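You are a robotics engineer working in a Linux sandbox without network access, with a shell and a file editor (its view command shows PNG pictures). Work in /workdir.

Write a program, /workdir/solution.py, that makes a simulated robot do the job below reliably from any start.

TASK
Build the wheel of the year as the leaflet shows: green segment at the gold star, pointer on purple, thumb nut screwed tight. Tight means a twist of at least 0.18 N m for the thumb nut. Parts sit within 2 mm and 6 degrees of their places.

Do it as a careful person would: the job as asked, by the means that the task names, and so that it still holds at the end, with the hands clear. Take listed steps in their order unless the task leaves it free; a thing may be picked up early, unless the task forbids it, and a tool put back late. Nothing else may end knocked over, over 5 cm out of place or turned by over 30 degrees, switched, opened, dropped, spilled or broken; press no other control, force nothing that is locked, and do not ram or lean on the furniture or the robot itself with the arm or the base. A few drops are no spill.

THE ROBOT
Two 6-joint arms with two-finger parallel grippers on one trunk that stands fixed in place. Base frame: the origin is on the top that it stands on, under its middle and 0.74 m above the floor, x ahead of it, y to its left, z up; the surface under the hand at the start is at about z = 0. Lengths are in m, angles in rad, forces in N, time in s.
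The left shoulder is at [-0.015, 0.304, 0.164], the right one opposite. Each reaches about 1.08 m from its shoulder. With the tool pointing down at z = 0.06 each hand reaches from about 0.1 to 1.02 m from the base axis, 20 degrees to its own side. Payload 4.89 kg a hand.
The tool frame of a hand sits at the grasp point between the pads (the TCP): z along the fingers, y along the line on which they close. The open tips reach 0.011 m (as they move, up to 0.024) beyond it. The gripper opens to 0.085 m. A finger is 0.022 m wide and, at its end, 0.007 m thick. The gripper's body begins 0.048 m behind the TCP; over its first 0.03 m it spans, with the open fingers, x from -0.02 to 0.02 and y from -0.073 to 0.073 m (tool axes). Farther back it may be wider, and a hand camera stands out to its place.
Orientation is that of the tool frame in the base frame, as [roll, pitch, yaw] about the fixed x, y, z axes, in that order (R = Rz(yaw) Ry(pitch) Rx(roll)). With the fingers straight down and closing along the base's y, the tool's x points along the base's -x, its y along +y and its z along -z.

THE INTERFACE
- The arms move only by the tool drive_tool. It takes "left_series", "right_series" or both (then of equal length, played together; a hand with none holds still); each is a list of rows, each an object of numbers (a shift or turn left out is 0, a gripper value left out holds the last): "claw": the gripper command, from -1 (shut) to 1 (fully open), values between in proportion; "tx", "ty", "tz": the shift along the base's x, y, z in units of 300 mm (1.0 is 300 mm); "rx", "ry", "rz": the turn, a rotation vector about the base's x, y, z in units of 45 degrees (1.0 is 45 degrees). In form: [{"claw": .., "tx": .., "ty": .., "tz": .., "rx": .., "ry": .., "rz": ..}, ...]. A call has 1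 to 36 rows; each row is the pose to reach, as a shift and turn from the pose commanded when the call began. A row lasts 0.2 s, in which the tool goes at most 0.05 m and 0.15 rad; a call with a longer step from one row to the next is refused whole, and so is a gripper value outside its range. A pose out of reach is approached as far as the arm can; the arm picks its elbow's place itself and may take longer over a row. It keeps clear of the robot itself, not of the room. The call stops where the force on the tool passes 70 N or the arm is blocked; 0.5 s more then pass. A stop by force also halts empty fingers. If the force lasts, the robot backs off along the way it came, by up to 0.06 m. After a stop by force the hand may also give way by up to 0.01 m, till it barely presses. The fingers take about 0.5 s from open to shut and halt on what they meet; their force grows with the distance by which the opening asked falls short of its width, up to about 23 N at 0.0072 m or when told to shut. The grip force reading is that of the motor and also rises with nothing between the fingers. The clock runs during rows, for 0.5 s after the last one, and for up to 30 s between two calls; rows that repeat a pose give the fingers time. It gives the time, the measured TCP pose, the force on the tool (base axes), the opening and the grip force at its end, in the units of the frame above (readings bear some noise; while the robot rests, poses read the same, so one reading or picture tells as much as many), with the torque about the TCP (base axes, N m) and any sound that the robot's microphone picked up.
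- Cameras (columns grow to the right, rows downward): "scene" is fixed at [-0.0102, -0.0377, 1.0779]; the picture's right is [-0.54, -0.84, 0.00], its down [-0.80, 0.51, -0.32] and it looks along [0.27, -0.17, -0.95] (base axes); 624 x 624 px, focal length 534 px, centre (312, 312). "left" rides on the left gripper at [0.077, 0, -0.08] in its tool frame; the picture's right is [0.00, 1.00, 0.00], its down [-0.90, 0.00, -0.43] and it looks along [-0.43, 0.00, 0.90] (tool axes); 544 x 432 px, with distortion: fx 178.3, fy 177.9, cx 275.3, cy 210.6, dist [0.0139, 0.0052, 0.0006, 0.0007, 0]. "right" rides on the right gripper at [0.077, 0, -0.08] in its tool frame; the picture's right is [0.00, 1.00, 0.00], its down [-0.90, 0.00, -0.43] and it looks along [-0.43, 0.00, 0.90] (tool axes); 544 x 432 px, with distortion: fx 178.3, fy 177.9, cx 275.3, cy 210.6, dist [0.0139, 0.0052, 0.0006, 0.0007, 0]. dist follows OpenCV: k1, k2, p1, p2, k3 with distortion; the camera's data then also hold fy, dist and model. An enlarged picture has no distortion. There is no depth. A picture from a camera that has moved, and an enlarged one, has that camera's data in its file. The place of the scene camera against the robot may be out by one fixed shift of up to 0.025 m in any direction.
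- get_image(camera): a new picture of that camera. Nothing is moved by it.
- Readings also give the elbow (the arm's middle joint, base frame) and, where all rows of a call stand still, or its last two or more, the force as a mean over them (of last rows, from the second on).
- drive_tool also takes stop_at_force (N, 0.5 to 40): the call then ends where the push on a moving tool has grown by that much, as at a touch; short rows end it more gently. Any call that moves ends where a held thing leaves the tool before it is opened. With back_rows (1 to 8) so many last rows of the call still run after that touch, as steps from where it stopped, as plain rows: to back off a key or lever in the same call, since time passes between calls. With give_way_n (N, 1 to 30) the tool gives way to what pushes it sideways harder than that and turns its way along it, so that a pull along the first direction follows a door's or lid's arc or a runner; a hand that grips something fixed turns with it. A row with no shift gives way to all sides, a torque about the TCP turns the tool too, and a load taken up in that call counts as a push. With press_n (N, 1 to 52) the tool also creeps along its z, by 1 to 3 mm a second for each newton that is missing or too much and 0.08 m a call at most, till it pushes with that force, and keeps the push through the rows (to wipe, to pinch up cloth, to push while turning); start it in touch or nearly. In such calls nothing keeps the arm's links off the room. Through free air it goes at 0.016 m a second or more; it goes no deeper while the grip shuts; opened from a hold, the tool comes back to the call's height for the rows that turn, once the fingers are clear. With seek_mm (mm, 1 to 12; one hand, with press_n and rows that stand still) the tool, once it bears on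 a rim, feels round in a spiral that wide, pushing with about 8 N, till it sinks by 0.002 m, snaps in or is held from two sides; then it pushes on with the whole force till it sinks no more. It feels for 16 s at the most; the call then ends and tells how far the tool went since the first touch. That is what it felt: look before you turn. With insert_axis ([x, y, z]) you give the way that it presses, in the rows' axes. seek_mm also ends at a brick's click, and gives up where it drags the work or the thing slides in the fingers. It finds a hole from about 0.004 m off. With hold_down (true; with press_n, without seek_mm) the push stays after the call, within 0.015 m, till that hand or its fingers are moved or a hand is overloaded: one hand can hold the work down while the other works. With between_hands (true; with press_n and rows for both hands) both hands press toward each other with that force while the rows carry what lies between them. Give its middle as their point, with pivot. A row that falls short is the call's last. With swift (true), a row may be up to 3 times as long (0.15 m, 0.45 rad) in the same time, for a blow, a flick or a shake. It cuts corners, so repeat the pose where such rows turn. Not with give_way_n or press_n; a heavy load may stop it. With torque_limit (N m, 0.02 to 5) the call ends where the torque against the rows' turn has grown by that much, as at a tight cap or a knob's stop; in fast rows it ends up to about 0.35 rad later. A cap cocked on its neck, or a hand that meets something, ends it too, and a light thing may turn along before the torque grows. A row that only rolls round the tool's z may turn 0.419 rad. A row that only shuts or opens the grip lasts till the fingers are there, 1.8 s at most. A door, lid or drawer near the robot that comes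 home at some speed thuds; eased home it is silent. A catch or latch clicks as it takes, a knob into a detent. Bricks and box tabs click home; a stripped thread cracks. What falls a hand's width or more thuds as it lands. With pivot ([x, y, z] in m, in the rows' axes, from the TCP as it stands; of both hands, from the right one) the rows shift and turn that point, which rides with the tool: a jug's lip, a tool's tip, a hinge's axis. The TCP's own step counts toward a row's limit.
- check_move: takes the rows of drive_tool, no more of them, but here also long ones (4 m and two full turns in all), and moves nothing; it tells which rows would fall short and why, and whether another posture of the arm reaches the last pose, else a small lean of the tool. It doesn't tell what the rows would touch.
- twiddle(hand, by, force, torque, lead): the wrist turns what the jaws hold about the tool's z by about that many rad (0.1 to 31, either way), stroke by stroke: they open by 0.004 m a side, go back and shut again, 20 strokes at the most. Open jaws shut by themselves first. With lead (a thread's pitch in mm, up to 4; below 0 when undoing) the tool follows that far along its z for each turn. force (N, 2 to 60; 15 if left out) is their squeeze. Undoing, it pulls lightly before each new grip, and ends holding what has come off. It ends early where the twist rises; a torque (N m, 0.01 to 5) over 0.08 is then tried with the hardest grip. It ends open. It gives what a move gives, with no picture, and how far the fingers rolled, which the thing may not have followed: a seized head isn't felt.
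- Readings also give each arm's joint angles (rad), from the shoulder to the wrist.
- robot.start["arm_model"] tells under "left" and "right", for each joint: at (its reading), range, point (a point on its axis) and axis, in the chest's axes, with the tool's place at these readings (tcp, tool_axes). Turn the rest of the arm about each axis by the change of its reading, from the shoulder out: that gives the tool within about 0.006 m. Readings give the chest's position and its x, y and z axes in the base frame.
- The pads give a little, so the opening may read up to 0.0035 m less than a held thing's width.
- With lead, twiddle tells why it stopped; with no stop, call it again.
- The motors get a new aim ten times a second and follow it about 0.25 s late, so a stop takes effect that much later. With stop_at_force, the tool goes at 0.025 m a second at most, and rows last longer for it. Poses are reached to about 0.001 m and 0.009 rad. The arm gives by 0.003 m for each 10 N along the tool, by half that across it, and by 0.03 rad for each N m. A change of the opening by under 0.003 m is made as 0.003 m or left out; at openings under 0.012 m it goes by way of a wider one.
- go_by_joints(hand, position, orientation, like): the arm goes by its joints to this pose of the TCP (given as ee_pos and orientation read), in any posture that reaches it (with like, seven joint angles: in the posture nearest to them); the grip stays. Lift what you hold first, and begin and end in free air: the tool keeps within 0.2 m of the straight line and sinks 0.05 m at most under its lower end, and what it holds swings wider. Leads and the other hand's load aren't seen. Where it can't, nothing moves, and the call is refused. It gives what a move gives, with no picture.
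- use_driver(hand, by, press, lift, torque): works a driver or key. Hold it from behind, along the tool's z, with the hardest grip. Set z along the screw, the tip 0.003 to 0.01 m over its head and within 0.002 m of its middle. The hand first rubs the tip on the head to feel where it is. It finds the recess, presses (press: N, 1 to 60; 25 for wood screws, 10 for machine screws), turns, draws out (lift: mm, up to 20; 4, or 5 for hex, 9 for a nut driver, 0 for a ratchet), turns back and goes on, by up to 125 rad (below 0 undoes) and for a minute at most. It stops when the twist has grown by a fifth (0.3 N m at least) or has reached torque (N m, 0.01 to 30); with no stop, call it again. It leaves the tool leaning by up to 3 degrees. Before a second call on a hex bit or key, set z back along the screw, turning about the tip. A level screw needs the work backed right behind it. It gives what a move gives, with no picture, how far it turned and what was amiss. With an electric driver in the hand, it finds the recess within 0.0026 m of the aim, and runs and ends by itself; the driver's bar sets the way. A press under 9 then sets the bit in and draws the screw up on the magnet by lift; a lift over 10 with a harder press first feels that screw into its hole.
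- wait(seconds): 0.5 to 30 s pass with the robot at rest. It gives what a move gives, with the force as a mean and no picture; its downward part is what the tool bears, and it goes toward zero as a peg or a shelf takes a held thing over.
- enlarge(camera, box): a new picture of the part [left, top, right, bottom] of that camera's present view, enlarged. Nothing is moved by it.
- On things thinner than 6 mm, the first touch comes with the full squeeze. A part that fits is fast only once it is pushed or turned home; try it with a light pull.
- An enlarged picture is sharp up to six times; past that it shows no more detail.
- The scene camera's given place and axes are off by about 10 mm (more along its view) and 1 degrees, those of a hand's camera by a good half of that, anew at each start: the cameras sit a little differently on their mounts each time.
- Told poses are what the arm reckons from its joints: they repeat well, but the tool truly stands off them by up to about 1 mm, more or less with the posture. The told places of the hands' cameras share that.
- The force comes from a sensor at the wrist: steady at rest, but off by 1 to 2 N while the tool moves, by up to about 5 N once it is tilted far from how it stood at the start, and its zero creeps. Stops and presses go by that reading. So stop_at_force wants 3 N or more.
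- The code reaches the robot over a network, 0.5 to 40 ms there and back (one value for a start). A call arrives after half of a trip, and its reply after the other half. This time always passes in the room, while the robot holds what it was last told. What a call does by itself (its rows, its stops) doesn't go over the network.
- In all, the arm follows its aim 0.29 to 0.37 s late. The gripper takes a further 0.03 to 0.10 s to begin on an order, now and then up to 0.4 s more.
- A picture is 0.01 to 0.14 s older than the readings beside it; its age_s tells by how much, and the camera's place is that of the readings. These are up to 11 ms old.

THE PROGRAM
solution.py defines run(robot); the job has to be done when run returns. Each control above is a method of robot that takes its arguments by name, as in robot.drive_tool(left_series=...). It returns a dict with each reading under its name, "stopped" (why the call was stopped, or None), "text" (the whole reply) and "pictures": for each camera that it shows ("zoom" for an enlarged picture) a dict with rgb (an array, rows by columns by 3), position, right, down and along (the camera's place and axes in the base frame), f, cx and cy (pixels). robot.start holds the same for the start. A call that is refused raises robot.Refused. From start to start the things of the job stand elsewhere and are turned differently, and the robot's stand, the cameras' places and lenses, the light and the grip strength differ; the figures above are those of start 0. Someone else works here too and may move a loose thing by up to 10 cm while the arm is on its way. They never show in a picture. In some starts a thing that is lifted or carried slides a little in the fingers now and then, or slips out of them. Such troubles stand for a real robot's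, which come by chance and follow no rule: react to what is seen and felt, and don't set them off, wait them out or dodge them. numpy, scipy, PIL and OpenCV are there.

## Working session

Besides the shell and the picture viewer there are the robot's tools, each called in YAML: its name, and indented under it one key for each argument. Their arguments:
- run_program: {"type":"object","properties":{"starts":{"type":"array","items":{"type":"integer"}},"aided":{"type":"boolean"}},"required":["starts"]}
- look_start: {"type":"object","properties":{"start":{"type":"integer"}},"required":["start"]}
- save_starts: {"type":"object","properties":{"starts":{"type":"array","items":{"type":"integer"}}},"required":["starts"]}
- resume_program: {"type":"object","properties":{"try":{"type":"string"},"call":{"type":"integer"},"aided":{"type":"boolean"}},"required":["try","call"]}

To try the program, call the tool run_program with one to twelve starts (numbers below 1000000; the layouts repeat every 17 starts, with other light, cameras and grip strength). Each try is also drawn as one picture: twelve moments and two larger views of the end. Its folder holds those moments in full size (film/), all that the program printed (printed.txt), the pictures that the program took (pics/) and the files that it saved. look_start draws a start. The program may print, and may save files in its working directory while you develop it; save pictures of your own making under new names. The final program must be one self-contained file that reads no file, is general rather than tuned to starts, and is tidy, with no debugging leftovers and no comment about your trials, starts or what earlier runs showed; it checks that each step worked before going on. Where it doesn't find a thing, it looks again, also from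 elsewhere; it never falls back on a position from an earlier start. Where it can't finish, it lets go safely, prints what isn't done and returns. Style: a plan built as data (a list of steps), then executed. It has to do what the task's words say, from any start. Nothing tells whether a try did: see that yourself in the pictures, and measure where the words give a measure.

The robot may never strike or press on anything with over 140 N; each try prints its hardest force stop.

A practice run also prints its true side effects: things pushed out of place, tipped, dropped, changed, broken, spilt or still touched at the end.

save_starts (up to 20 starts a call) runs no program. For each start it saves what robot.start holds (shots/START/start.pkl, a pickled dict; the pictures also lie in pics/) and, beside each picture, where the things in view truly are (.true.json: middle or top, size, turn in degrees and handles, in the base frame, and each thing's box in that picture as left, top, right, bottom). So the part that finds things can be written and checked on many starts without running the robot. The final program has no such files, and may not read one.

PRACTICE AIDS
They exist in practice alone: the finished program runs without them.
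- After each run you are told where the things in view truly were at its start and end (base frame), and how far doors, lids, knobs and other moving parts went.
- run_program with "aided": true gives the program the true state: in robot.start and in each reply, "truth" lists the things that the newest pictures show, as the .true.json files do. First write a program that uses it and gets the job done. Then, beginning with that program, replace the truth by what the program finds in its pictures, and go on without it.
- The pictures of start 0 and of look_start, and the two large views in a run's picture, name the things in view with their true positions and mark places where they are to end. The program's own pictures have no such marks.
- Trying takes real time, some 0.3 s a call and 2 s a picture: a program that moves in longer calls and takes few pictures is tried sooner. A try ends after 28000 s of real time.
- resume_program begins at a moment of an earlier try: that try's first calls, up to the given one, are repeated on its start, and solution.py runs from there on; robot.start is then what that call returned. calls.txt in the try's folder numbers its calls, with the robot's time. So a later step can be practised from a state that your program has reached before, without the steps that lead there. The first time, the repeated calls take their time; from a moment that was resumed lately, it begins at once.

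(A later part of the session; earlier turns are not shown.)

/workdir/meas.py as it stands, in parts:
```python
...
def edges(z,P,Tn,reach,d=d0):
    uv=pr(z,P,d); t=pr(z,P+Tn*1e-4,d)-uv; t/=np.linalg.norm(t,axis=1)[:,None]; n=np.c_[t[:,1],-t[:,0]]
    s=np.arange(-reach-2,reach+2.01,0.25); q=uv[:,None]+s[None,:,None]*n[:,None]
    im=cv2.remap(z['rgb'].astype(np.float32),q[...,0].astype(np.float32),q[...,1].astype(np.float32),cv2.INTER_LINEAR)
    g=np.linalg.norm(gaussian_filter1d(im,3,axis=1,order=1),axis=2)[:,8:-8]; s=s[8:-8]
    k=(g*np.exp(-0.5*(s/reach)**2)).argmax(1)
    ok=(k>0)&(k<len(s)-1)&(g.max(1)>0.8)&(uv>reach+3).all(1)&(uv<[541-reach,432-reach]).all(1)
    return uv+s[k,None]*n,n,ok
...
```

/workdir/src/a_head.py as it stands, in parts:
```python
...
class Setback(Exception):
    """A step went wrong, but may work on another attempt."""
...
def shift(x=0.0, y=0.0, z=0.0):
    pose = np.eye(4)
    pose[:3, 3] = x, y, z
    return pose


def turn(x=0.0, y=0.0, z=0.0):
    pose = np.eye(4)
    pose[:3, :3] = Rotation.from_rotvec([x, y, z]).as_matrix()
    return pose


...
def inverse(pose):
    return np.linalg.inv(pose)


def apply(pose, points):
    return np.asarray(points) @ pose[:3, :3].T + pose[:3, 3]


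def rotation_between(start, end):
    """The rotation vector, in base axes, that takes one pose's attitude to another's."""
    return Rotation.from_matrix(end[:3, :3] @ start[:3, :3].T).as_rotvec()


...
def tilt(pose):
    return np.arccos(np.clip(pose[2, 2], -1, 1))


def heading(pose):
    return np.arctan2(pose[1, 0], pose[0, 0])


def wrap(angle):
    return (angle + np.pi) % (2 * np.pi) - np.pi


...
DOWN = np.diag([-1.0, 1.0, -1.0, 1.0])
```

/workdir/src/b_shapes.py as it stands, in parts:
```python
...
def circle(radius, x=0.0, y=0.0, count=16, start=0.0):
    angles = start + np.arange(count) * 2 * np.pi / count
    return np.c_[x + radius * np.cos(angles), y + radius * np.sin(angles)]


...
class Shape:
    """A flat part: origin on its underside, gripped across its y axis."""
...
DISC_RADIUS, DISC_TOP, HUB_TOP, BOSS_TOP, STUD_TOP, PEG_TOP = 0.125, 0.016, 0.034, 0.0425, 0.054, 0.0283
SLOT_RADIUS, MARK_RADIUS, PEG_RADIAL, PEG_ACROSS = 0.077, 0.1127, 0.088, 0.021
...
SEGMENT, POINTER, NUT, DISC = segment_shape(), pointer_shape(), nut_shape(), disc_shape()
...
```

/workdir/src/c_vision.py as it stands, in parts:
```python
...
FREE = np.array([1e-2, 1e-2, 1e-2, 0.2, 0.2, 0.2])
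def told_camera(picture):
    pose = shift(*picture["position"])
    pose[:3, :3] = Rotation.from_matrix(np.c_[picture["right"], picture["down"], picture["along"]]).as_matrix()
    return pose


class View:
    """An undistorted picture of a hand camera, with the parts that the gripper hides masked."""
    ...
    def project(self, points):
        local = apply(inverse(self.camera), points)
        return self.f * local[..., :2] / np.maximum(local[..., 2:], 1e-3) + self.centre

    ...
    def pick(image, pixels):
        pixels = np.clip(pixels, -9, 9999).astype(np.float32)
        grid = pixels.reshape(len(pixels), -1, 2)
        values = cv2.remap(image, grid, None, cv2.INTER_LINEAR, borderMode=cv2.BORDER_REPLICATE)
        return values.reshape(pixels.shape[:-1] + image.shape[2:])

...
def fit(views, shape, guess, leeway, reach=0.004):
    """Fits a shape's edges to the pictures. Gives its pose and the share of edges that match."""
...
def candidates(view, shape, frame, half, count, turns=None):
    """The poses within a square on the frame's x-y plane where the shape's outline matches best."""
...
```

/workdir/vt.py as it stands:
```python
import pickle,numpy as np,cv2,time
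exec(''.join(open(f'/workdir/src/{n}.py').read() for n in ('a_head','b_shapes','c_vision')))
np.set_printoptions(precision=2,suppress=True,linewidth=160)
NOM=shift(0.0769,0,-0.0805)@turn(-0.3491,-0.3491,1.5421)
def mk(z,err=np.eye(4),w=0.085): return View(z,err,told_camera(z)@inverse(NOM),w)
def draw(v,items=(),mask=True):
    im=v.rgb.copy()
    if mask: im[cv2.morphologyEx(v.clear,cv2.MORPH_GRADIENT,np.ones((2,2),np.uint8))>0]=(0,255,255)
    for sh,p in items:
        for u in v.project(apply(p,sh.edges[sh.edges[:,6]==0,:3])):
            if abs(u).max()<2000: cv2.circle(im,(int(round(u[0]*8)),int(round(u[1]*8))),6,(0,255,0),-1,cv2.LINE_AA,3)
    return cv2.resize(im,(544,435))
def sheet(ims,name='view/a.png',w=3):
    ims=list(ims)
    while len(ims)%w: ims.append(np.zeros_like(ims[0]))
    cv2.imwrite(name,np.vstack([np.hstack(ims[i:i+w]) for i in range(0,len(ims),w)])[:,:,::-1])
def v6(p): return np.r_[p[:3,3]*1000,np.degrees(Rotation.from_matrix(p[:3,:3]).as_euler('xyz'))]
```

```bash
cd /workdir && cat xlib.py && cat solution.py | head -150 && cat t1.py && cat tab.py && cat parts.py
```

```text
import numpy as np, cv2, pickle, time
from scipy.spatial.transform import Rotation as Rot
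DOWN=np.diag([-1.,1,-1])
def Rz(a): return Rot.from_rotvec([0,0,a]).as_matrix()
class H:
    def __init__(s,robot):
        s.r=robot; s.o=dict(robot.start); s.log=[]
    def pose(s,h): return np.array(s.o[h+'_ee_pos']),Rot.from_euler('xyz',s.o[h+'_orientation']).as_matrix()
    def rows(s,h,p,R,claw=None,step=0.04,ang=0.13,hold=0):
        p0,R0=s.pose(h); d=np.array(p)-p0; w=Rot.from_matrix(R@R0.T).as_rotvec()
        n=max(1,int(np.ceil(max(np.linalg.norm(d)/step,np.linalg.norm(w)/ang))))
        rows=[]
        for i in list(range(1,n+1))+[n]*hold:
            a=d*i/n/0.3; b=w*i/n/(np.pi/4)
            r=dict(tx=a[0],ty=a[1],tz=a[2],rx=b[0],ry=b[1],rz=b[2])
            if claw is not None: r['claw']=claw
            rows.append({k:float(v) for k,v in r.items()})
        return rows
    def go(s,h,p,R,claw=None,step=0.04,ang=0.13,hold=1,**kw):
        t=time.time()
        o=s.r.drive_tool(**{h+'_series':s.rows(h,p,R,claw,step,ang,hold)},**kw)
        s.o.update(o); s.last=o; s.dt=time.time()-t
        if o['stopped']: print('stopped',o['stopped'])
        return o
    def shot(s,h,tag,box=None):
        o=s.r.get_image(camera=h) if box is None else s.r.enlarge(camera=h,box=box)
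        z=dict(o['pictures'][h if box is None else 'zoom'])
        z['tag']=tag; z['hand']=h; z['tool']=s.pose(h) if h!='scene' else None; z['box']=box
        s.log.append(z); return z
    def save(s,n): pickle.dump(s.log,open(n,'wb'))
def proj(p,X):
    d=np.array(X)-p['position']
    return p['cx']+p['f']*(d@p['right'])/(d@p['along']), p['cy']+p['f']*(d@p['down'])/(d@p['along'])
def truth(o,name):
    for t in o['truth']:
        if t['name'].startswith(name): return t
import numpy as np, cv2, pickle, time
from scipy.spatial.transform import Rotation as Rot
DOWN=np.diag([-1.,1,-1])
def Rz(a): return Rot.from_rotvec([0,0,a]).as_matrix()
class H:
    def __init__(s,robot):
        s.r=robot; s.o=dict(robot.start); s.log=[]
    def pose(s,h): return np.array(s.o[h+'_ee_pos']),Rot.from_euler('xyz',s.o[h+'_orientation']).as_matrix()
    def rows(s,h,p,R,claw=None,step=0.04,ang=0.13,hold=0):
        p0,R0=s.pose(h); d=np.array(p)-p0; w=Rot.from_matrix(R@R0.T).as_rotvec()
        n=max(1,int(np.ceil(max(np.linalg.norm(d)/step,np.linalg.norm(w)/ang))))
        rows=[]
        for i in list(range(1,n+1))+[n]*hold:
            a=d*i/n/0.3; b=w*i/n/(np.pi/4)
            r=dict(tx=a[0],ty=a[1],tz=a[2],rx=b[0],ry=b[1],rz=b[2])
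            if claw is not None: r['claw']=claw
            rows.append({k:float(v) for k,v in r.items()})
        return rows
    def go(s,h,p,R,claw=None,step=0.04,ang=0.13,hold=1,**kw):
        t=time.time()
        o=s.r.drive_tool(**{h+'_series':s.rows(h,p,R,claw,step,ang,hold)},**kw)
        s.o.update(o); s.last=o; s.dt=time.time()-t
        if o['stopped']: print('stopped',o['stopped'])
        return o
    def shot(s,h,tag,box=None):
        o=s.r.get_image(camera=h) if box is None else s.r.enlarge(camera=h,box=box)
        z=dict(o['pictures'][h if box is None else 'zoom'])
        z['tag']=tag; z['hand']=h; z['tool']=s.pose(h) if h!='scene' else None; z['box']=box
        s.log.append(z); return z
    def save(s,n): pickle.dump(s.log,open(n,'wb'))
def proj(p,X):
    d=np.array(X)-p['position']
    return p['cx']+p['f']*(d@p['right'])/(d@p['along']), p['cy']+p['f']*(d@p['down'])/(d@p['along'])
def truth(o,name):
    for t in o['truth']:
        if t['name'].startswith(name): return t
class Kin:
    J=[0,1,3,4,5,6]
    def __init__(s,m,chest):
        s.at=np.array(m['at'])[s.J]; s.pt=np.array(m['point'])[s.J]+chest; s.ax=np.array(m['axis'])[s.J]
        s.rng=np.array(m['range'])[s.J]
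        s.tcp=np.array(m['tcp'])+chest; s.R=np.array(m['tool_axes']).T
    def fk(s,q):
        R=np.eye(3);t=np.zeros(3);P=[];A=[]
        for i in range(6):
            P.append(R@s.pt[i]+t);A.append(R@s.ax[i])
            Ri=Rot.from_rotvec(s.ax[i]*(q[i]-s.at[i])).as_matrix()
            t=R@(s.pt[i]-Ri@s.pt[i])+t;R=R@Ri
        return R@s.tcp+t,R@s.R,np.array(P),np.array(A)
    def ik(s,p,R,q):
        q=np.array(q,float)
        for _ in range(60):
            p0,R0,P,A=s.fk(q); e=np.r_[p-p0,Rot.from_matrix(R@R0.T).as_rotvec()]
            if np.linalg.norm(e)<1e-4: return q
            J=np.vstack([np.cross(A,p0-P).T,A.T]); dq=J.T@np.linalg.solve(J@J.T+1e-5*np.eye(6),e)
            q+=dq*min(1,0.3/abs(dq).max())
        return None
def polar_pose(h,heading,along,z,roll=0):
    # heading: positive = toward the other arm
    sg=-1 if h=='left' else 1
    a=sg*heading
    return np.array([0.06,-sg*0.42,0])+Rz(a)@[along,sg*0.134,z], Rz(a+roll)@DOWN
def path_rows(s,h,poses):
    p0,R0=s.pose(h); rows=[]; prev=np.zeros(3)
    for p,R in poses:
        w=Rot.from_matrix(R@R0.T).as_rotvec(); n=np.linalg.norm(w)
        if n>1e-6:
            alt=w*(1-2*np.pi/n)
            if np.linalg.norm(alt-prev)<np.linalg.norm(w-prev): w=alt
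        prev=w; a=(p-p0)/0.3; b=w/(np.pi/4)
        rows.append({k:float(v) for k,v in zip(('tx','ty','tz','rx','ry','rz'),[*a,*b])})
    return rows
def drive(s,h,poses,**kw):
    o=s.r.drive_tool(**{h+'_series':path_rows(s,h,poses)},**kw); s.o.update(o); return o
def extra(o): return [l for l in o['text'].split('\n') if not l.startswith(('left_','right_','t:','chest','left joints','right joints'))]
def park(s,h,back=False):
    W=[(0.6,0.3,0.36),(1.0,0.22,0.36),(2.3,0.22,0.36),(2.8,0.36,0.36)]
    if back: W=W[::-1]
    else: s.go(h,*polar_pose(h,*W[0]))
    P=[]
    for a,b in zip(W,W[1:]):
        n=int(np.ceil(max(abs(b[0]-a[0])/0.12,abs(b[1]-a[1])/0.02)))
        P+=[polar_pose(h,*(np.array(a)+(np.array(b)-a)*i/n)) for i in range(1,n+1)]
    o=drive(s,h,P); print(h,o[h+'_ee_pos'],P[-1][0].round(3),o[h+'_joint angles'],extra(o),o['t'])
def run(robot):
    s=H(robot); T=robot.start
    def rep(h,tag):
        o=s.o; print(tag,o[h+'_ee_pos'],o[h+'_wrist_force'],o[h+'_torque'],o[h+'_width'],o[h+'_grasp_force'],o['t'],o['stopped'],extra(o))
    def tr(n):
        t=truth(s.o,n); print('  ',n,t and (t['centre'],t['yaw'],t['tilt'],t['foot_top_z'])); return t
    def rel(h,d,n=1,claw=None,hold=0,**kw):
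        rows=[dict(tx=d[0]/.3*min(i,n)/n,ty=d[1]/.3*min(i,n)/n,tz=d[2]/.3*min(i,n)/n,**({} if claw is None else {'claw':claw})) for i in range(1,n+1+hold)]
        o=robot.drive_tool(**{h+'_series':rows},**kw); s.o.update(o)
    def pics(h,tag):
        s.shot(h,tag); s.shot(h,tag,[175,130,375,290]); s.shot(h,tag,[95,40,455,328])
    for h in ('left','right'):
        p,R=s.pose(h); s.go(h,[p[0],p[1],0.36],R,claw=0.6); s.go(h,[0.4,p[1]/abs(p[1])*0.5,0.36],R)
    t=truth(T,'slate'); D=np.array([*t['centre'][:2],0]); Y=np.radians(t['yaw'])
    for h in ('left','right'):
        for yaw,z,tilt in [(0,0.17,0),(1.2,0.12,0),(-1.2,0.15,0)]:
            R=Rz(yaw)@DOWN; s.go(h,D+[0,0,z]-R@[0.03,0,0],R); s.shot(h,'cal',[95,40,455,328])
        s.go(h,[0.4,0.5 if h=='left' else -0.5,0.3],DOWN)
    def pick(h,n,off,z,flip=0,yaw=None):
        for i in range(2):
            t=truth(s.o,n) or truth(T,n); a=np.radians(t['yaw']) if yaw is None else yaw; X=np.array([*t['centre'][:2],0])+Rz(a)@[0,off,0]; R=Rz(a+flip)@DOWN
            s.go(h,X+[0,0,0.1],R,claw=0.6); s.go(h,X+[0,0,0.1],R); s.shot(h,'over '+n,[150,90,400,290]); s.o['truth']=robot.get_image(camera=h)['truth']
        s.go(h,X+[0,0,z],R,step=0.025); rep(h,'down')
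        rel(h,[0,0,0],claw=-1,hold=3); rep(h,'shut')
        rel(h,[0,0,0.05],2,hold=1); rep(h,'lift'); pics(h,'held '+n); tr(n)
    def over(h,P,R,z):
        p,_=s.pose(h); s.go(h,[p[0],p[1],0.1],s.pose(h)[1]); s.go(h,P+[0,0,0.1],R); s.go(h,P+[0,0,z],R,step=0.02); s.go(h,P+[0,0,z],R); rep(h,'over')
    h='right'
    for n,k in (('samhain',1),('ostara',0)):
        pick(h,n,0,0.023)
        a=Y+k*np.pi/4; P=D+Rz(a)@[0,0.077,0]; over(h,P,Rz(a)@DOWN,0.06); pics(h,'hover '+n); tr(n)
        rel(h,[0,0,-0.026],6,stop_at_force=6); rep(h,'touch'); tr(n)
        rel(h,[0,0,0],hold=3,press_n=20,seek_mm=3); rep(h,'seek'); tr(n)
        rel(h,[0,0,0],claw=0.45,hold=2); rep(h,'open')
        rel(h,[0,0,0.05],2); pics(h,'placed '+n); tr(n); tr('slate')
    s.go(h,[0.4,-0.5,0.2],DOWN)
    h='left'
    pick(h,'pointer',-0.024,0.025)
    over(h,D,Rz(Y+np.pi/4)@DOWN,0.085); pics(h,'hover pointer'); tr('pointer')
    rel(h,[0,0,-0.032],8,stop_at_force=6); rep(h,'touch'); tr('pointer')
    rel(h,[0,0,0],hold=3,press_n=15,seek_mm=3); rep(h,'seek'); tr('pointer')
    rel(h,[0,0,0],claw=0.2,hold=2); rel(h,[0,0,0.05],2); pics(h,'placed pointer'); tr('pointer')
    s.go(h,[0.4,0.5,0.2],DOWN)
    h='right'
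    pick(h,'thumb',0,0.026,yaw=0)
    over(h,D,DOWN,0.088); pics(h,'hover nut'); tr('thumb')
    rel(h,[0,0,-0.02],6,stop_at_force=4); rep(h,'touch'); tr('thumb'); pics(h,'on stud')
    for i in range(3):
        o=robot.twiddle(hand=h,by=12.0,force=15,torque=0.25,lead=1.25); s.o.update(o); rep(h,'twiddle'); pics(h,'tw'); tr('thumb')
    rel(h,[0,0,0.05],2); pics(h,'end'); tr('slate')
    s.save('ex3.pkl')
from vt import *
L=pickle.load(open('runs/008_start9/ex3.pkl','rb'))
errs={}
for h,idx in (('left',(0,1,2)),('right',(3,4,5))):
    V=[mk(L[i],w=.068) for i in idx]; Ps=[]
    for v in V:
        t=time.time(); c=candidates(v,DISC,shift(.3,0),0.15,1)[0]
        p,q=fit([v],DISC,c@turn(z=np.radians(-3)),FREE,0.006); print(v6(c),v6(p),q,time.time()-t); Ps.append(p)
    pts=DISC.corners
    def res(x):
        D=shift(*x[6:8])@turn(z=x[8]); r=[]
        for v,p in zip(V,Ps):
            a=apply(inverse(v.told@nudge(x[:6]))@D,pts); b=apply(inverse(v.told)@p,pts)
            r.append(a[:,:2]/a[:,2:]-b[:,:2]/b[:,2:])
        return np.r_[np.ravel(r),x[3:6]*0.3]
    s=least_squares(res,[0]*6+[.34,0,0]); print(s.x*1000,np.std(s.fun)*270); errs[h]=nudge(s.x[:6])
pickle.dump(errs,open('err9.pkl','wb'))
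ims=[]
for i,z in enumerate(L):
    if z['box'] is None: continue
    t=z['tag']; n=t.split()[-1]; sh={'samhain':SEGMENT,'ostara':SEGMENT,'pointer':POINTER,'thumb':NUT,'nut':NUT}.get(n)
    if t.startswith('over'):
        v=mk(z,errs[z['hand']],.068); c=candidates(v,sh,at_height(shift(*v.tool[:3,3]),0),0.04,3)
        R=[fit([v],sh,p,ON_TABLE) for p in c]; p,q=max(R,key=lambda r:r[1]); p2,q2=fit([v],sh,p,FREE,.001)
        print(i,t,v6(p),np.array([r[1] for r in R]),v6(p2),round(q2,2))
        if L[i+1]['tag']!=t: ims.append(draw(v,[(sh,p)]))
    if t.startswith(('held','hover')) and sh is not POINTER:
        v=mk(z,errs[z['hand']],.05 if sh is SEGMENT else .0296); g=v.tool@DOWN@shift(z=-.0228 if sh is SEGMENT else -.0256)
        p,q=fit([v],sh,g,FREE); print(i,t,v6(inverse(v.tool@DOWN)@p),round(q,2))
        it=[(sh,p)]
        if t.startswith('hover'):
            v.hide(apply(p,sh.corners)); d,q=fit([v],DISC,shift(.34,-.006)@turn(z=np.radians(-3.6)),FREE*[1,1,.1,.02,.02,.1],0.002); print('      disc',v6(d),round(q,2)); it.append((DISC,d))
        if z['box'][0]==95 and t.startswith('hover') or i==9: ims.append(draw(v,it))
sheet(ims)
import json,pickle,numpy as np,cv2
ims=[]
for s in range(17):
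    d=pickle.load(open(f'shots/{s}/start.pkl','rb'))
    T={}
    for c in ['scene','left','right']:
        for t in json.load(open(f'shots/{s}/pics/000_{c}.true.json'))['things']:
            T[t['name']]=t
    p=d['pictures']
    print(s,'scene',p['scene']['position'],p['scene']['f'],p['scene']['rgb'].shape,'hand f',p['left']['f'],p['right']['f'],p['left']['rgb'].shape,'L',d['left_ee_pos'],'R',d['right_ee_pos'], d['arm_model']['left']['point'][0],d['arm_model']['right']['point'][0], d['chest position'])
    print('   ',' | '.join(f"{n.split()[0]} {t['centre'][0]:.3f},{t['centre'][1]:.3f},{t['yaw']:.0f}" for n,t in T.items()))
    ims.append(p['scene']['rgb'])
for k in range(0,17,6):
    a=ims[k:k+6]
    while len(a)<6:a.append(np.zeros_like(ims[0]))
    a=[cv2.resize(x,(624,624)) for x in a]
    m=np.vstack([np.hstack(a[:3]),np.hstack(a[3:])])
    cv2.imwrite(f'view/m{k}.png',m[:,:,::-1])
PARTS=[(0, 'slate', 0.279, -0.092, -94.0), (0, 'yule', 0.084, -0.174, -53.0), (0, 'imbolc', 0.246, 0.211, -122.0), (0, 'ostara', 0.348, -0.44, -168.0), (0, 'beltane', 0.123, 0.101, -79.0), (0, 'litha', 0.335, 0.099, -87.0), (0, 'lammas', 0.203, -0.441, -1.0), (0, 'mabon', 0.129, 0.217, 12.0), (0, 'samhain', 0.243, -0.291, -75.0), (1, 'slate', 0.259, -0.042, -94.0), (1, 'yule', 0.066, -0.197, -71.0), (1, 'imbolc', 0.398, 0.305, 57.0), (1, 'ostara', 0.416, -0.394, 6.0), (1, 'beltane', 0.169, 0.16, -100.0), (1, 'litha', 0.301, 0.171, 78.0), (1, 'mabon', 0.233, 0.327, 6.0), (1, 'samhain', 0.31, -0.288, -87.0), (2, 'slate', 0.341, -0.066, -100.0), (2, 'imbolc', 0.355, 0.25, -179.0), (2, 'ostara', 0.417, -0.439, 117.0), (2, 'beltane', 0.142, 0.122, -103.0), (2, 'litha', 0.299, 0.144, -98.0), (2, 'lammas', 0.235, -0.453, 106.0), (2, 'mabon', 0.191, 0.225, 147.0), (2, 'samhain', 0.324, -0.273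, -151.0), (3, 'slate', 0.27, 0.055, -93.0), (3, 'yule', 0.223, -0.154, 68.0), (3, 'imbolc', 0.376, 0.364, -130.0), (3, 'ostara', 0.312, -0.263, 38.0), (3, 'beltane', 0.085, 0.235, 2.0), (3, 'litha', 0.332, 0.248, -93.0), (3, 'lammas', 0.022, -0.193, 30.0), (3, 'mabon', 0.171, 0.355, 94.0), (3, 'samhain', 0.387, -0.159, -80.0), (4, 'slate', 0.282, -0.014, -83.0), (4, 'yule', 0.17, -0.221, -83.0), (4, 'imbolc', 0.34, 0.427, 41.0), (4, 'ostara', 0.355, -0.343, 166.0), (4, 'beltane', 0.186, 0.19, -113.0), (4, 'litha', 0.337, 0.21, -5.0), (4, 'lammas', 0.242, -0.373, -44.0), (4, 'samhain', 0.297, -0.229, -5.0), (5, 'slate', 0.335, -0.105, -87.0), (5, 'yule', 0.24, -0.3, -82.0), (5, 'imbolc', 0.285, 0.22, 8.0), (5, 'ostara', 0.233, -0.527, 82.0), (5, 'beltane', 0.167, 0.105, -105.0), (5, 'litha', 0.297, 0.147, 178.0), (5, 'lammas', 0.208, -0.401, -122.0), (5, 'mabon', 0.122, 0.229, 113.0), (5, 'samhain', 0.42, -0.313, -75.0), (6, 'slate', 0.314, 0.083, -83.0), (6, 'yule', 0.128, -0.148, 161.0), (6, 'imbolc', 0.447, 0.456, -52.0), (6, 'ostara', 0.517, -0.149, 2.0), (6, 'litha', 0.306, 0.292, -73.0), (6, 'lammas', 0.133, -0.291, -68.0), (6, 'mabon', 0.213, 0.389, 20.0), (6, 'samhain', 0.272, -0.144, 100.0), (7, 'slate', 0.271, 0.01, -87.0), (7, 'yule', 0.195, -0.209, -82.0), (7, 'imbolc', 0.383, 0.314, 4.0), (7, 'ostara', 0.491, -0.298, 74.0), (7, 'beltane', 0.161, 0.213, 152.0), (7, 'litha', 0.455, 0.108, -70.0), (7, 'lammas', 0.177, -0.338, 30.0), (7, 'mabon', 0.139, 0.298, 6.0), (7, 'samhain', 0.359, -0.221, -106.0), (8, 'slate', 0.361, 0.009, -90.0), (8, 'yule', 0.104, -0.155, -108.0), (8, 'imbolc', 0.384, 0.357, -63.0), (8, 'ostara', 0.453, -0.334, -150.0), (8, 'litha', 0.311, 0.235, -72.0), (8, 'lammas', 0.151, -0.31, -78.0), (8, 'mabon', 0.191, 0.43, -11.0), (8, 'samhain',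 0.367, -0.198, -105.0), (9, 'slate', 0.34, -0.006, -94.0), (9, 'yule', 0.147, -0.161, -92.0), (9, 'imbolc', 0.33, 0.371, -71.0), (9, 'ostara', 0.357, -0.32, -73.0), (9, 'beltane', 0.246, 0.206, 140.0), (9, 'litha', 0.392, 0.182, -87.0), (9, 'lammas', 0.167, -0.278, -123.0), (9, 'mabon', 0.116, 0.277, 57.0), (9, 'samhain', 0.364, -0.211, -81.0), (10, 'slate', 0.287, 0.012, -90.0), (10, 'yule', 0.047, -0.107, -74.0), (10, 'imbolc', 0.34, 0.308, 91.0), (10, 'ostara', 0.506, -0.283, 120.0), (10, 'beltane', 0.257, 0.201, -102.0), (10, 'litha', 0.341, 0.201, -75.0), (10, 'mabon', 0.015, 0.156, 153.0), (10, 'samhain', 0.346, -0.181, -113.0), (11, 'slate', 0.289, 0.002, -98.0), (11, 'yule', 0.035, -0.115, 3.0), (11, 'imbolc', 0.38, 0.345, -80.0), (11, 'ostara', 0.322, -0.306, -148.0), (11, 'beltane', 0.198, 0.206, -93.0), (11, 'litha', 0.3, 0.236, -114.0), (11, 'mabon', 0.173, 0.364, 17.0), (11, 'samhain', 0.302, -0.201, -109.0), (12, 'slate', 0.275, -0.02, -80.0), (12, 'yule', 0.199, -0.26, 105.0), (12, 'imbolc', 0.424, 0.329, -84.0), (12, 'ostara', 0.417, -0.345, 60.0), (12, 'litha', 0.341, 0.247, -91.0), (12, 'lammas', 0.298, -0.355, -166.0), (12, 'mabon', 0.186, 0.241, -159.0), (12, 'samhain', 0.303, -0.234, -31.0), (13, 'slate', 0.268, 0.048, -91.0), (13, 'yule', 0.03, -0.199, -23.0), (13, 'imbolc', 0.303, 0.388, 133.0), (13, 'ostara', 0.366, -0.316, -143.0), (13, 'beltane', 0.074, 0.135, 173.0), (13, 'litha', 0.207, 0.24, -77.0), (13, 'lammas', 0.248, -0.401, 54.0), (13, 'mabon', 0.019, 0.284, -138.0), (13, 'samhain', 0.262, -0.172, -120.0), (14, 'slate', 0.277, -0.007, -86.0), (14, 'yule', 0.241, -0.205, -73.0), (14, 'imbolc', 0.314, 0.317, -44.0), (14, 'ostara', 0.421, -0.304, 66.0), (14, 'beltane', 0.25, 0.191, -116.0), (14, 'litha', 0.334, 0.192, -87.0), (14, 'samhain',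 0.325, -0.218, -101.0), (15, 'slate', 0.227, 0.002, -97.0), (15, 'yule', 0.148, -0.235, -88.0), (15, 'imbolc', 0.282, 0.349, -126.0), (15, 'ostara', 0.272, -0.311, -112.0), (15, 'beltane', 0.044, 0.194, -169.0), (15, 'litha', 0.247, 0.233, -71.0), (15, 'lammas', 0.019, -0.29, 173.0), (15, 'mabon', 0.027, 0.292, -25.0), (15, 'samhain', 0.278, -0.199, -93.0), (16, 'slate', 0.329, -0.048, -92.0), (16, 'yule', 0.187, -0.243, -46.0), (16, 'imbolc', 0.382, 0.285, -86.0), (16, 'ostara', 0.412, -0.398, 103.0), (16, 'beltane', 0.189, 0.215, -164.0), (16, 'litha', 0.298, 0.166, -65.0), (16, 'lammas', 0.217, -0.444, -100.0), (16, 'mabon', 0.231, 0.333, 47.0), (16, 'samhain', 0.289, -0.259, -97.0)]
```

View /workdir/start0/pics/000_scene.png

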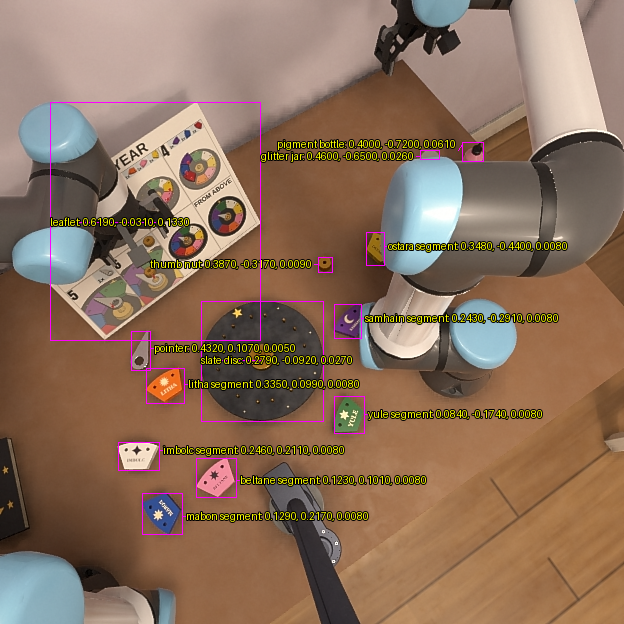

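```bash
cd /workdir && ls runs runs/005_start0 runs/006_start0 view; python3 -c "
import pickle,json
for f in ['runs/005_start0/ex1.pkl','runs/006_start0/ex2.pkl','runs/008_start9/ex3.pkl']:
    L=pickle.load(open(f,'rb')); print(f,[(i,z['tag'],z['hand'][0],z['box']) for i,z in enumerate(L)])
d=pickle.load(open('shots/0/start.pkl','rb')); print(d.keys()); print(d['arm_model']['left']); print({k:v for k,v in d['pictures']['left'].items() if k!='rgb'})
for t in json.load(open('shots/0/pics/000_scene.true.json'))['things']: print(t)
"
```

```text
runs:
002_start1
003_start1
003_start16
003_start4
003_start9
004_start1
004_start4
004_start9
005_start0
006_start0
007_start6
008_start9

runs/005_start0:
calls.txt
ex1.pkl
film
film.png
pics
printed.txt
solution.py

runs/006_start0:
calls.txt
ex2.pkl
film
film.png
pics
printed.txt
solution.py

view:
a.png
leaf1.png
leaf4.png
leaf9.png
m0.png
m12.png
m6.png
z1.png
z4.png
z9.png
runs/005_start0/ex1.pkl [(0, 'wide', 'r', None), (1, 'disc0_full', 'r', None), (2, 'disc0', 'r', [179, 41, 371, 233]), (3, 'disc0.8_full', 'r', None), (4, 'disc0.8', 'r', [168, 32, 381, 246]), (5, 'disc1.6_full', 'r', None), (6, 'disc1.6', 'r', [180, 41, 372, 233]), (7, 'disc2.4_full', 'r', None), (8, 'disc2.4', 'r', [155, 21, 397, 263]), (9, 'disc0_full', 'r', None), (10, 'disc0', 'r', [154, 20, 396, 262]), (11, 'disc-1.0_full', 'r', None), (12, 'disc-1.0', 'r', [168, 32, 382, 246]), (13, 'disc0_full', 'r', None), (14, 'disc0', 'r', [185, 96, 366, 277])]
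runs/006_start0/ex2.pkl [(0, 'disc', 'r', [109, 49, 435, 309]), (1, 'hub', 'r', [229, 152, 314, 220]), (2, 'disc', 'r', [94, 43, 450, 328]), (3, 'hub', 'r', [225, 156, 319, 232]), (4, 'disc', 'r', [83, 58, 461, 361]), (5, 'hub', 'r', [221, 181, 322, 262]), (6, 'disc', 'r', [74, 56, 470, 373]), (7, 'hub', 'r', [218, 186, 325, 271]), (8, 'pegs', 'r', [196, 100, 347, 221]), (9, 'pegs', 'r', [201, 164, 341, 276]), (10, 'pointer', 'r', [190, 100, 351, 228]), (11, 'pointer', 'r', [202, 164, 341, 276]), (12, 'pointer', 'r', [202, 164, 341, 276]), (13, 'thumb', 'r', [224, 125, 321, 202]), (14, 'thumb', 'r', [229, 186, 313, 253]), (15, 'thumb', 'r', [229, 186, 312, 253]), (16, 'samhain', 'r', [190, 100, 351, 228]), (17, 'samhain', 'r', [203, 164, 342, 276]), (18, 'samhain', 'r', [202, 164, 341, 276]), (19, 'pre', 'r', None), (20, 'held', 'r', None), (21, 'held', 'r', [151, 164, 389, 354]), (22, 'held', 'r', None), (23, 'held', 'r', [141, 148, 399, 354]), (24, 'held', 'r', [31, 60, 510, 432])]
runs/008_start9/ex3.pkl [(0, 'cal', 'l', [95, 40, 455, 328]), (1, 'cal', 'l', [95, 40, 455, 328]), (2, 'cal', 'l', [95, 40, 455, 328]), (3, 'cal', 'r', [95, 40, 455, 328]), (4, 'cal', 'r', [95, 40, 455, 328]), (5, 'cal', 'r', [95, 40, 455, 328]), (6, 'over samhain', 'r', [150, 90, 400, 290]), (7, 'over samhain', 'r', [150, 90, 400, 290]), (8, 'held samhain', 'r', None), (9, 'held samhain', 'r', [175, 130, 375, 290]), (10, 'held samhain', 'r', [95, 40, 455, 328]), (11, 'hover samhain', 'r', None), (12, 'hover samhain', 'r', [175, 130, 375, 290]), (13, 'hover samhain', 'r', [95, 40, 455, 328]), (14, 'placed samhain', 'r', None), (15, 'placed samhain', 'r', [175, 130, 375, 290]), (16, 'placed samhain', 'r', [95, 40, 455, 328]), (17, 'over ostara', 'r', [150, 90, 400, 290]), (18, 'over ostara',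 'r', [150, 90, 400, 290]), (19, 'held ostara', 'r', None), (20, 'held ostara', 'r', [175, 130, 375, 290]), (21, 'held ostara', 'r', [95, 40, 455, 328]), (22, 'hover ostara', 'r', None), (23, 'hover ostara', 'r', [175, 130, 375, 290]), (24, 'hover ostara', 'r', [95, 40, 455, 328]), (25, 'placed ostara', 'r', None), (26, 'placed ostara', 'r', [175, 130, 375, 290]), (27, 'placed ostara', 'r', [95, 40, 455, 328]), (28, 'over pointer', 'l', [150, 90, 400, 290]), (29, 'over pointer', 'l', [150, 90, 400, 290]), (30, 'held pointer', 'l', None), (31, 'held pointer', 'l', [175, 130, 375, 290]), (32, 'held pointer', 'l', [95, 40, 455, 328]), (33, 'hover pointer', 'l', None), (34, 'hover pointer', 'l', [175, 130, 375, 290]), (35, 'hover pointer', 'l', [95, 40, 455, 328]), (36, 'placed pointer', 'l', None), (37, 'placed pointer', 'l', [175, 130, 375, 290]), (38, 'placed pointer', 'l', [95, 40, 455, 328]), (39, 'over thumb', 'r', [150, 90, 400, 290]), (40, 'over thumb', 'r', [150, 90, 400, 290]), (41, 'held thumb', 'r', None), (42, 'held thumb', 'r', [175, 130, 375, 290]), (43, 'held thumb', 'r', [95, 40, 455, 328]), (44, 'hover nut', 'r', None), (45, 'hover nut', 'r', [175, 130, 375, 290]), (46, 'hover nut', 'r', [95, 40, 455, 328]), (47, 'on stud', 'r', None), (48, 'on stud', 'r', [175, 130, 375, 290]), (49, 'on stud', 'r', [95, 40, 455, 328]), (50, 'tw', 'r', None), (51, 'tw', 'r', [175, 130, 375, 290]), (52, 'tw', 'r', [95, 40, 455, 328]), (53, 'tw', 'r', None), (54, 'tw', 'r', [175, 130, 375, 290]), (55, 'tw', 'r', [95, 40, 455, 328]), (56, 'tw', 'r', None), (57, 'tw', 'r', [175, 130, 375, 290]), (58, 'tw', 'r', [95, 40, 455, 328]), (59, 'end', 'r', None), (60, 'end', 'r', [175, 130, 375, 290]), (61, 'end', 'r', [95, 40, 455, 328])]
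dict_keys(['stopped', 'text', 't', 'left_ee_pos', 'left_orientation', 'left_wrist_force', 'left_torque', 'left_width', 'left_grasp_force', 'left_joint angles', 'left_elbow', 'right_ee_pos', 'right_orientation', 'right_wrist_force', 'right_torque', 'right_width', 'right_grasp_force', 'right_joint angles', 'right_elbow', 'chest position', 'chest axes', 'pictures', 'arm_model'])
{'at': [0.57002, 0.21031, 0.0, 1.45718, 1.66819, 1.57149, 0.5695], 'range': [[-2.96706, 2.96706], [-1.65806, 1.95477], [0.0, 0.0], [0.03491, 2.86234], [-1.15192, 4.76475], [-2.96706, 2.96706], [-3.05433, 3.05433]], 'point': [[0.06, 0.42, 0.0], [-0.0145, 0.3038, 0.0], [-0.0145, 0.3038, 0.0], [0.1309, 0.3662, 0.4157], [0.4594, 0.1556, 0.3778], [0.3908, 0.0487, 0.3778], [0.4751, -0.0052, 0.2779]], 'axis': [[0.0, 0.0, -1.0], [0.5397, 0.8419, 0.0], [0.0, 0.0, 0.0], [0.5397, 0.8419, 0.0], [-0.5397, -0.8419, 0.0], [0.8419, -0.5397, 0.0007], [-0.001, -0.0002, 1.0]], 'slides': [False, False, False, False, False, False, False], 'tcp': [0.4753, -0.0052, 0.1358], 'tool_axes': [[-1.0, 0.0005, -0.001], [0.0005, 1.0, 0.0002], [0.001, 0.0002, -1.0]]}
{'position': array([ 0.3978, -0.0051,  0.3804]), 'right': array([ 2.e-04,  1.e+00, -5.e-04]), 'down': array([ 0.9021, -0.    ,  0.4315]), 'along': array([ 4.315e-01, -5.000e-04, -9.021e-01]), 'f': 178.3, 'cx': 275.3, 'cy': 210.6, 'fy': 177.9, 'dist': array([0.0139, 0.0052, 0.0006, 0.0007, 0.    ]), 'model': 'radial', 'age_s': 0.026}
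{'name': 'slate disc', 'centre': [0.279, -0.092, 0.027], 'size': [0.25, 0.25, 0.054], 'yaw': -94.0, 'tilt': 0, 'foot_top_z': [0.0, 0.054], 'box': [201, 301, 323, 421]}
{'name': 'yule segment', 'centre': [0.084, -0.174, 0.008], 'size': [0.077, 0.05, 0.016], 'yaw': -53.0, 'tilt': 0, 'foot_top_z': [0.0, 0.016], 'box': [334, 396, 364, 433]}
{'name': 'imbolc segment', 'centre': [0.246, 0.211, 0.008], 'size': [0.077, 0.05, 0.016], 'yaw': -122.0, 'tilt': 0, 'foot_top_z': [0.0, 0.016], 'box': [118, 442, 159, 470]}
{'name': 'ostara segment', 'centre': [0.348, -0.44, 0.008], 'size': [0.077, 0.05, 0.016], 'yaw': -168.0, 'tilt': 0, 'foot_top_z': [0.0, 0.016], 'box': [366, 232, 384, 265]}
{'name': 'beltane segment', 'centre': [0.123, 0.101, 0.008], 'size': [0.077, 0.05, 0.016], 'yaw': -79.0, 'tilt': 0, 'foot_top_z': [0.0, 0.016], 'box': [196, 458, 236, 497]}
{'name': 'litha segment', 'centre': [0.335, 0.099, 0.008], 'size': [0.077, 0.05, 0.016], 'yaw': -87.0, 'tilt': 0, 'foot_top_z': [0.0, 0.016], 'box': [146, 368, 184, 403]}
{'name': 'lammas segment', 'centre': [0.203, -0.441, 0.008], 'size': [0.077, 0.05, 0.016], 'yaw': -1.0, 'tilt': 0, 'foot_top_z': [0.0, 0.016]}
{'name': 'mabon segment', 'centre': [0.129, 0.217, 0.008], 'size': [0.077, 0.05, 0.016], 'yaw': 12.0, 'tilt': 0, 'foot_top_z': [0.0, 0.016], 'box': [142, 493, 182, 534]}
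{'name': 'samhain segment', 'centre': [0.243, -0.291, 0.008], 'size': [0.077, 0.05, 0.016], 'yaw': -75.0, 'tilt': 0, 'foot_top_z': [0.0, 0.016], 'box': [334, 304, 361, 338]}
{'name': 'pointer', 'centre': [0.432, 0.107, 0.005], 'size': [0.035, 0.083, 0.01], 'yaw': -132.0, 'tilt': 0, 'foot_top_z': [0.0, 0.01], 'box': [131, 331, 150, 370]}
{'name': 'thumb nut', 'centre': [0.387, -0.317, 0.009], 'size': [0.03, 0.029, 0.017], 'yaw': -50.0, 'tilt': 0, 'foot_top_z': [0.0, 0.017], 'box': [318, 257, 332, 272]}
{'name': 'leaflet', 'centre': [0.619, -0.031, 0.133], 'size': [0.42, 0.193, 0.265], 'yaw': -82.0, 'tilt': 0, 'foot_top_z': [0.0, 0.265], 'box': [50, 102, 260, 340]}
{'name': 'glitter jar', 'centre': [0.46, -0.65, 0.026], 'size': [0.042, 0.04, 0.052], 'yaw': -90.0, 'tilt': 0, 'foot_top_z': [0.0, 0.052], 'box': [420, 150, 439, 159]}
{'name': 'pigment bottle', 'centre': [0.4, -0.72, 0.061], 'size': [0.04, 0.038, 0.122], 'yaw': -90.0, 'tilt': 0, 'foot_top_z': [0.0, 0.122], 'box': [462, 142, 483, 161]}
{'name': 'pigment bottle', 'centre': [0.32, -0.7, 0.061], 'size': [0.04, 0.038, 0.122], 'yaw': -98.0, 'tilt': 0, 'foot_top_z': [0.0, 0.122]}
```

```bash
cd /workdir && cat > src/d_arm.py <<'EOF'


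# ---------------------------------------------------------------- moving

WRIST_OFFSET = 0.134  # the tool stands this far beside the plane of its arm
HIGH = 0.34           # with the TCP this high, the hand clears everything on the table
FULL_OPENING = 0.085

# The way to the parking place, between the arm's base and the mast: inward bearing, radius.
PARKING = ((0.9, 0.36), (1.55, 0.258), (2.85, 0.258), (3.1, 0.45))


class Arm:
    """One arm with its gripper and camera."""

    def __init__(self, robot, side):
        self.robot, self.side, self.sign = robot, side, 1 if side == "left" else -1
        self.base = np.add(robot.start["arm_model"][side]["point"][0], robot.start["chest position"])[:2]
        self.read(robot.start)
        self.lens = robot.start["pictures"][side]
        self.camera_mount = inverse(self.pose) @ told_camera(self.lens)
        self.mount_error = np.eye(4)
        self.parked = False

    def read(self, reply):
        self.pose = shift(*reply[f"{self.side}_ee_pos"])
        self.pose[:3, :3] = Rotation.from_euler("xyz", reply[f"{self.side}_orientation"]).as_matrix()
        self.opening = reply[f"{self.side}_width"]
        return reply

    def look(self, centre, half):
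        """An enlarged picture of a level square, or None if it is out of sight."""
        height, width = self.lens["rgb"].shape[:2]
        square = np.array(list(product((-half, half), (-half, half), (0, 0.03))))
        local = apply(inverse(self.pose @ self.camera_mount @ self.mount_error), centre[:3, 3] + square)
        pixels = self.lens["f"] * local[:, :2] / np.maximum(local[:, 2:], 0.01) + (self.lens["cx"], self.lens["cy"])
        low, high = (np.clip(p, 0, (width, height)).astype(int) for p in (pixels.min(axis=0), pixels.max(axis=0)))
        if (high - low).min() < 20:
            return None
        picture = self.robot.enlarge(camera=self.side, box=[*low.tolist(), *high.tolist()])["pictures"]["zoom"]
        return View(picture, self.mount_error, self.pose, self.opening)

    def plane(self, bearing, radius):
        """The heading of the arm's plane for a TCP at this bearing and radius."""
        return bearing + self.sign * np.arcsin(min(WRIST_OFFSET / radius, 1))

    def polar(self, pose):
        """A pose as bearing and radius about the base, height, wrist roll and lean (x, y)."""
        x, y = pose[:2, 3] - self.base
        bearing, radius = wrap(np.arctan2(y, x) + self.sign) - self.sign, np.hypot(x, y)
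        upright = pose @ DOWN
        lean = np.array([-upright[1, 2], upright[0, 2]]) / np.sinc(tilt(upright) / np.pi)
        roll = wrap(heading(turn(*-lean) @ upright) - self.plane(bearing, radius))
        return np.array([bearing, radius, pose[2, 3], roll, *lean])

    def cartesian(self, polar):
        bearing, radius, z, roll, *lean = polar
        x, y = self.base + radius * np.array([np.cos(bearing), np.sin(bearing)])
        return shift(x, y, z) @ turn(*lean) @ turn(z=self.plane(bearing, radius) + roll) @ DOWN

    def path(self, waypoints, stride=1.0):
        """Poses a row apart along polar waypoints, so that the wrist never passes its stop."""
        poses = []
        for a, b in zip(waypoints, waypoints[1:]):
            length = np.linalg.norm((b - a)[:3] * (max(a[1], b[1]), 1, 1))
            angle = abs(self.plane(*b[:2]) + b[3] - self.plane(*a[:2]) - a[3]) + np.linalg.norm((b - a)[4:])
            count = int(np.ceil(max(length / 0.04, angle / 0.11, abs(b[0] - a[0]) / 0.12) / stride))
            poses += [self.cartesian(a + (b - a) * (i + 1) / count) for i in range(count)]
        return poses

    def rows(self, poses):
        rows, last = [], np.zeros(3)
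        for pose in poses:
            vector = rotation_between(self.pose, pose)
            the_long_way = vector * (1 - 2 * np.pi / max(np.linalg.norm(vector), 1e-9))
            last = min(vector, the_long_way, key=lambda option: np.linalg.norm(option - last))
            values = np.r_[(pose[:3, 3] - self.pose[:3, 3]) / 0.3, last / (np.pi / 4)]
            rows.append(dict(zip(("tx", "ty", "tz", "rx", "ry", "rz"), values.tolist())))
        return rows

    def can_follow(self, waypoints):
        waypoints = [self.polar(self.pose), *waypoints]
        stride = len(self.path(waypoints)) / (36 - len(waypoints))
        try:
            reply = self.robot.check_move(**{f"{self.side}_series": self.rows(self.path(waypoints, max(stride, 1)))})
        except self.robot.Refused:
            return False
        return "every row is in reach" in reply["text"]

    def drive(self, poses, opening=None, **options):
        claw = {} if opening is None else {"claw": float(np.clip(2 * opening / FULL_OPENING - 1, -1, 1))}
        rows = [{**row, **claw} for row in self.rows(poses)]
        return self.read(self.robot.drive_tool(**{f"{self.side}_series": rows}, **options))["stopped"]

    def follow(self, waypoints, opening=None):
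        """Goes along polar waypoints and checks that the hand arrives."""
        poses = self.path([self.polar(self.pose), *waypoints])
        for first in range(0, len(poses), 24):
            stretch = poses[first:first + 24]
            stopped = self.drive(stretch + stretch[-1:], opening)
            if stopped or np.linalg.norm(stretch[-1][:3, 3] - self.pose[:3, 3]) > 0.008:
                raise Setback(f"the {self.side} hand did not arrive ({stopped or 'out of reach'})")

    def parking_way(self):
        return [np.array([-self.sign * bearing, radius, HIGH + 0.02, 0, 0, 0]) for bearing, radius in PARKING]

    def rise(self):
        """The waypoints that take the hand straight up and then within easy reach at that height."""
        here = self.polar(self.pose)
        return [raised(here, min(here[2] + 0.06, HIGH), 2.0), raised(here, HIGH + 0.02)]


def raised(polar, z, reach=None):
    """A polar waypoint at least this high, drawn in to what the arm reaches there."""
    z = max(z, polar[2])
    reach = 0.96 - 0.6 * z if reach is None else reach
    return np.r_[polar[0], min(polar[1], reach), z, polar[3:]]
EOF
cat > /tmp/tail1.py <<'EOF'


import pickle, time
def find_disc(view, around, half):
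    best = (None, 0.0)
    rim_only = Shape(DISC.outline, DISC.height, DISC.edges[:120+32], np.zeros(1))
    for guess in candidates(view, DISC, around, half, 2):
        rim, _ = fit([view], rim_only, guess, FREE * (1, 1, 1, .1, .1, .01), 0.006)
        inside = np.vstack([circle(0.006, MARK_RADIUS, count=5), circle(0.002, MARK_RADIUS, count=5)])
        outside = circle(0.0085, MARK_RADIUS, count=5, start=np.pi / 5)
        poses = [rim @ turn(z=a) for a in np.radians(np.arange(0, 360, 0.5))]
        def gold(pts): return view.pick(view.tone, view.project(np.array([apply(p, np.c_[pts, np.full(len(pts), DISC_TOP)]) for p in poses]))) @ (1, 0.5, -1)
        score = gold(inside).mean(axis=1) - gold(outside).mean(axis=1)
        r = fit([view], DISC, poses[score.argmax()], FREE * (1, 1, 1, .1, .1, 1), 0.002)
        best = max(best, r, key=lambda r: r[1])
    return best

def run(robot):
    L = []; TR = {}
    def shot(arm, tag, c, half):
        v = arm.look(c, half)
        if v is None: return
        L.append(dict(tag=tag, side=arm.side, centre=c, half=half, tool=arm.pose, opening=arm.opening, pic=last[0]))
        return v
    last = [None]; enl = robot.enlarge
    class R:
        def __getattr__(s, n): return getattr(robot, n)
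        def enlarge(s, **k):
            o = enl(**k); last[0] = dict(o["pictures"]["zoom"])
            for t in o.get("truth", []): TR.setdefault(t["name"], []).append(t)
            return o
    arms = [Arm(R(), s) for s in ("left", "right")]
    t0 = time.time()
    for a in arms:
        a.follow(a.rise(), FULL_OPENING)
    for a in arms:
        w = a.polar(a.pose); w[1] = 0.36
        a.follow([w, a.parking_way()[0]])
    for a in arms[::-1]:
        if a.side == "right": a.follow(a.parking_way()); a.parked = True
    disc = None
    try:
      for a in arms:
        if a.parked: a.follow(a.parking_way()[::-1])
        s = a.sign
        def go(p):
            w = [a.polar(p)]
            if not a.can_follow(w): print("cannot", a.side, p[:3, 3].round(2)); return False
            a.follow(w); return True
        for k, (x, y, yaw, tiles) in enumerate([(0.27, -0.2, 0, [(0.08, -0.2), (0.1, -0.45), (0.33, -0.2), (0.36, -0.45)]), (0.44, 0.33, 0, [(0.26, 0.2), (0.26, 0.5), (0.52, 0.2), (0.52, 0.5)]), (0.36, 0.04, 0, [(0.15, 0.15), (0.15, -0.15), (0.45, 0.15), (0.45, -0.15)])]):
            if go(shift(x, s * y, HIGH) @ turn(z=yaw) @ DOWN):
                for tx, ty in tiles: shot(a, f"st{k}", shift(tx, s * ty), 0.19)
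        v = shot(a, "disc", shift(0.3), 0.28)
        disc, q = find_disc(v, shift(0.3), 0.16); print(a.side, disc[:3, 3].round(4), round(heading(disc), 3), round(q, 2))
        c = shift(*disc[:2, 3])
        for yaw, z, dx, dy in [(0, 0.2, 0.02, 0), (1.2, 0.12, 0.02, 0.04), (0.3, 0.1, 0.02, -0.05), (-1.2, 0.15, 0.02, -0.04), (-0.4, 0.11, 0.03, 0.05)]:
            if go(c @ turn(z=yaw) @ shift(dx, dy, z) @ DOWN): shot(a, "cal", c, 0.13)
        a.follow(a.rise() + a.parking_way()); a.parked = True
        print(a.side, a.pose[:3, 3].round(3), round(time.time() - t0))
    finally:
        pickle.dump((L, TR), open("survey.pkl", "wb"))
EOF
cat src/a_head.py src/b_shapes.py src/c_vision.py src/d_arm.py /tmp/tail1.py > solution.py; python3 -c "
exec(open('solution.py').read())
import pickle
class Rb: start=pickle.load(open('shots/0/start.pkl','rb'))
for s in ('left','right'):
    a=Arm(Rb,s); p=a.polar(a.pose); print(p, abs(a.cartesian(p)-a.pose).max())
    q=a.pose@turn(0.1,0.4,0.3); print(abs(a.cartesian(a.polar(q))-q).max())
    for w in a.parking_way(): print(a.cartesian(w)[:3,3].round(3), round(a.plane(*w[:2]),2), a.polar(a.cartesian(w)).round(2))
    P=a.path([p]+a.parking_way()); print(len(P), max(np.linalg.norm(rotation_between(x,y)) for x,y in zip(P,P[1:])),max(np.linalg.norm((x-y)[:3,3]) for x,y in zip(P,P[1:])))
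print(len(DISC.edges),(DISC.edges[:152,2]).round(3)[[0,119,120,151]])
"
```

```text
[-7.96823517e-01  5.94149897e-01  2.99800000e-01  5.68741176e-01
 -5.93246238e-04 -9.99648469e-04] 2.439454888092385e-16
2.7755575615628914e-16
[0.284 0.138 0.36 ] -0.52 [-0.9   0.36  0.36  0.   -0.    0.  ]
[0.065 0.162 0.36 ] -1.0 [-1.55  0.26  0.36 -0.   -0.    0.  ]
[-0.187  0.346  0.36 ] -2.3 [-2.85  0.26  0.36  0.   -0.    0.  ]
[-0.39   0.401  0.36 ] -2.8 [-3.1   0.45  0.36  0.   -0.    0.  ]
32 0.10833333333333352 0.03674935723250116
[-3.53009757e-01  5.09945036e-01  3.04400000e-01  6.18312618e-01
 -5.92653486e-04  3.51238257e-07] 9.952975943416931e-17
2.220446049250313e-16
[ 0.284 -0.138  0.36 ] 0.52 [ 0.9   0.36  0.36  0.   -0.    0.  ]
[ 0.065 -0.162  0.36 ] 1.0 [ 1.55  0.26  0.36  0.   -0.    0.  ]
[-0.187 -0.346  0.36 ] 2.3 [ 2.85  0.26  0.36  0.   -0.    0.  ]
[-0.39  -0.401  0.36 ] 2.8 [ 3.1   0.45  0.36  0.   -0.    0.  ]
42 0.10833333333333352 0.03779090732023275
394 [0.015 0.015 0.033 0.033]
```

```bash
cd /workdir && python3 - <<'EOF'
s=open('/tmp/tail1.py').read()
a=s.index("    for a in arms:\n        a.follow(a.rise(), FULL"); b=s.index("    disc = None")
s=s[:a]+"""    for a in sorted(arms, key=lambda a: abs(a.pose[1, 3])):
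        a.follow(a.rise() + a.parking_way(), FULL_OPENING); a.parked = True
"""+s[b:]
open('/tmp/tail1.py','w').write(s)
EOF
cat src/a_head.py src/b_shapes.py src/c_vision.py src/d_arm.py /tmp/tail1.py > solution.py
```

```text
(no output)
```

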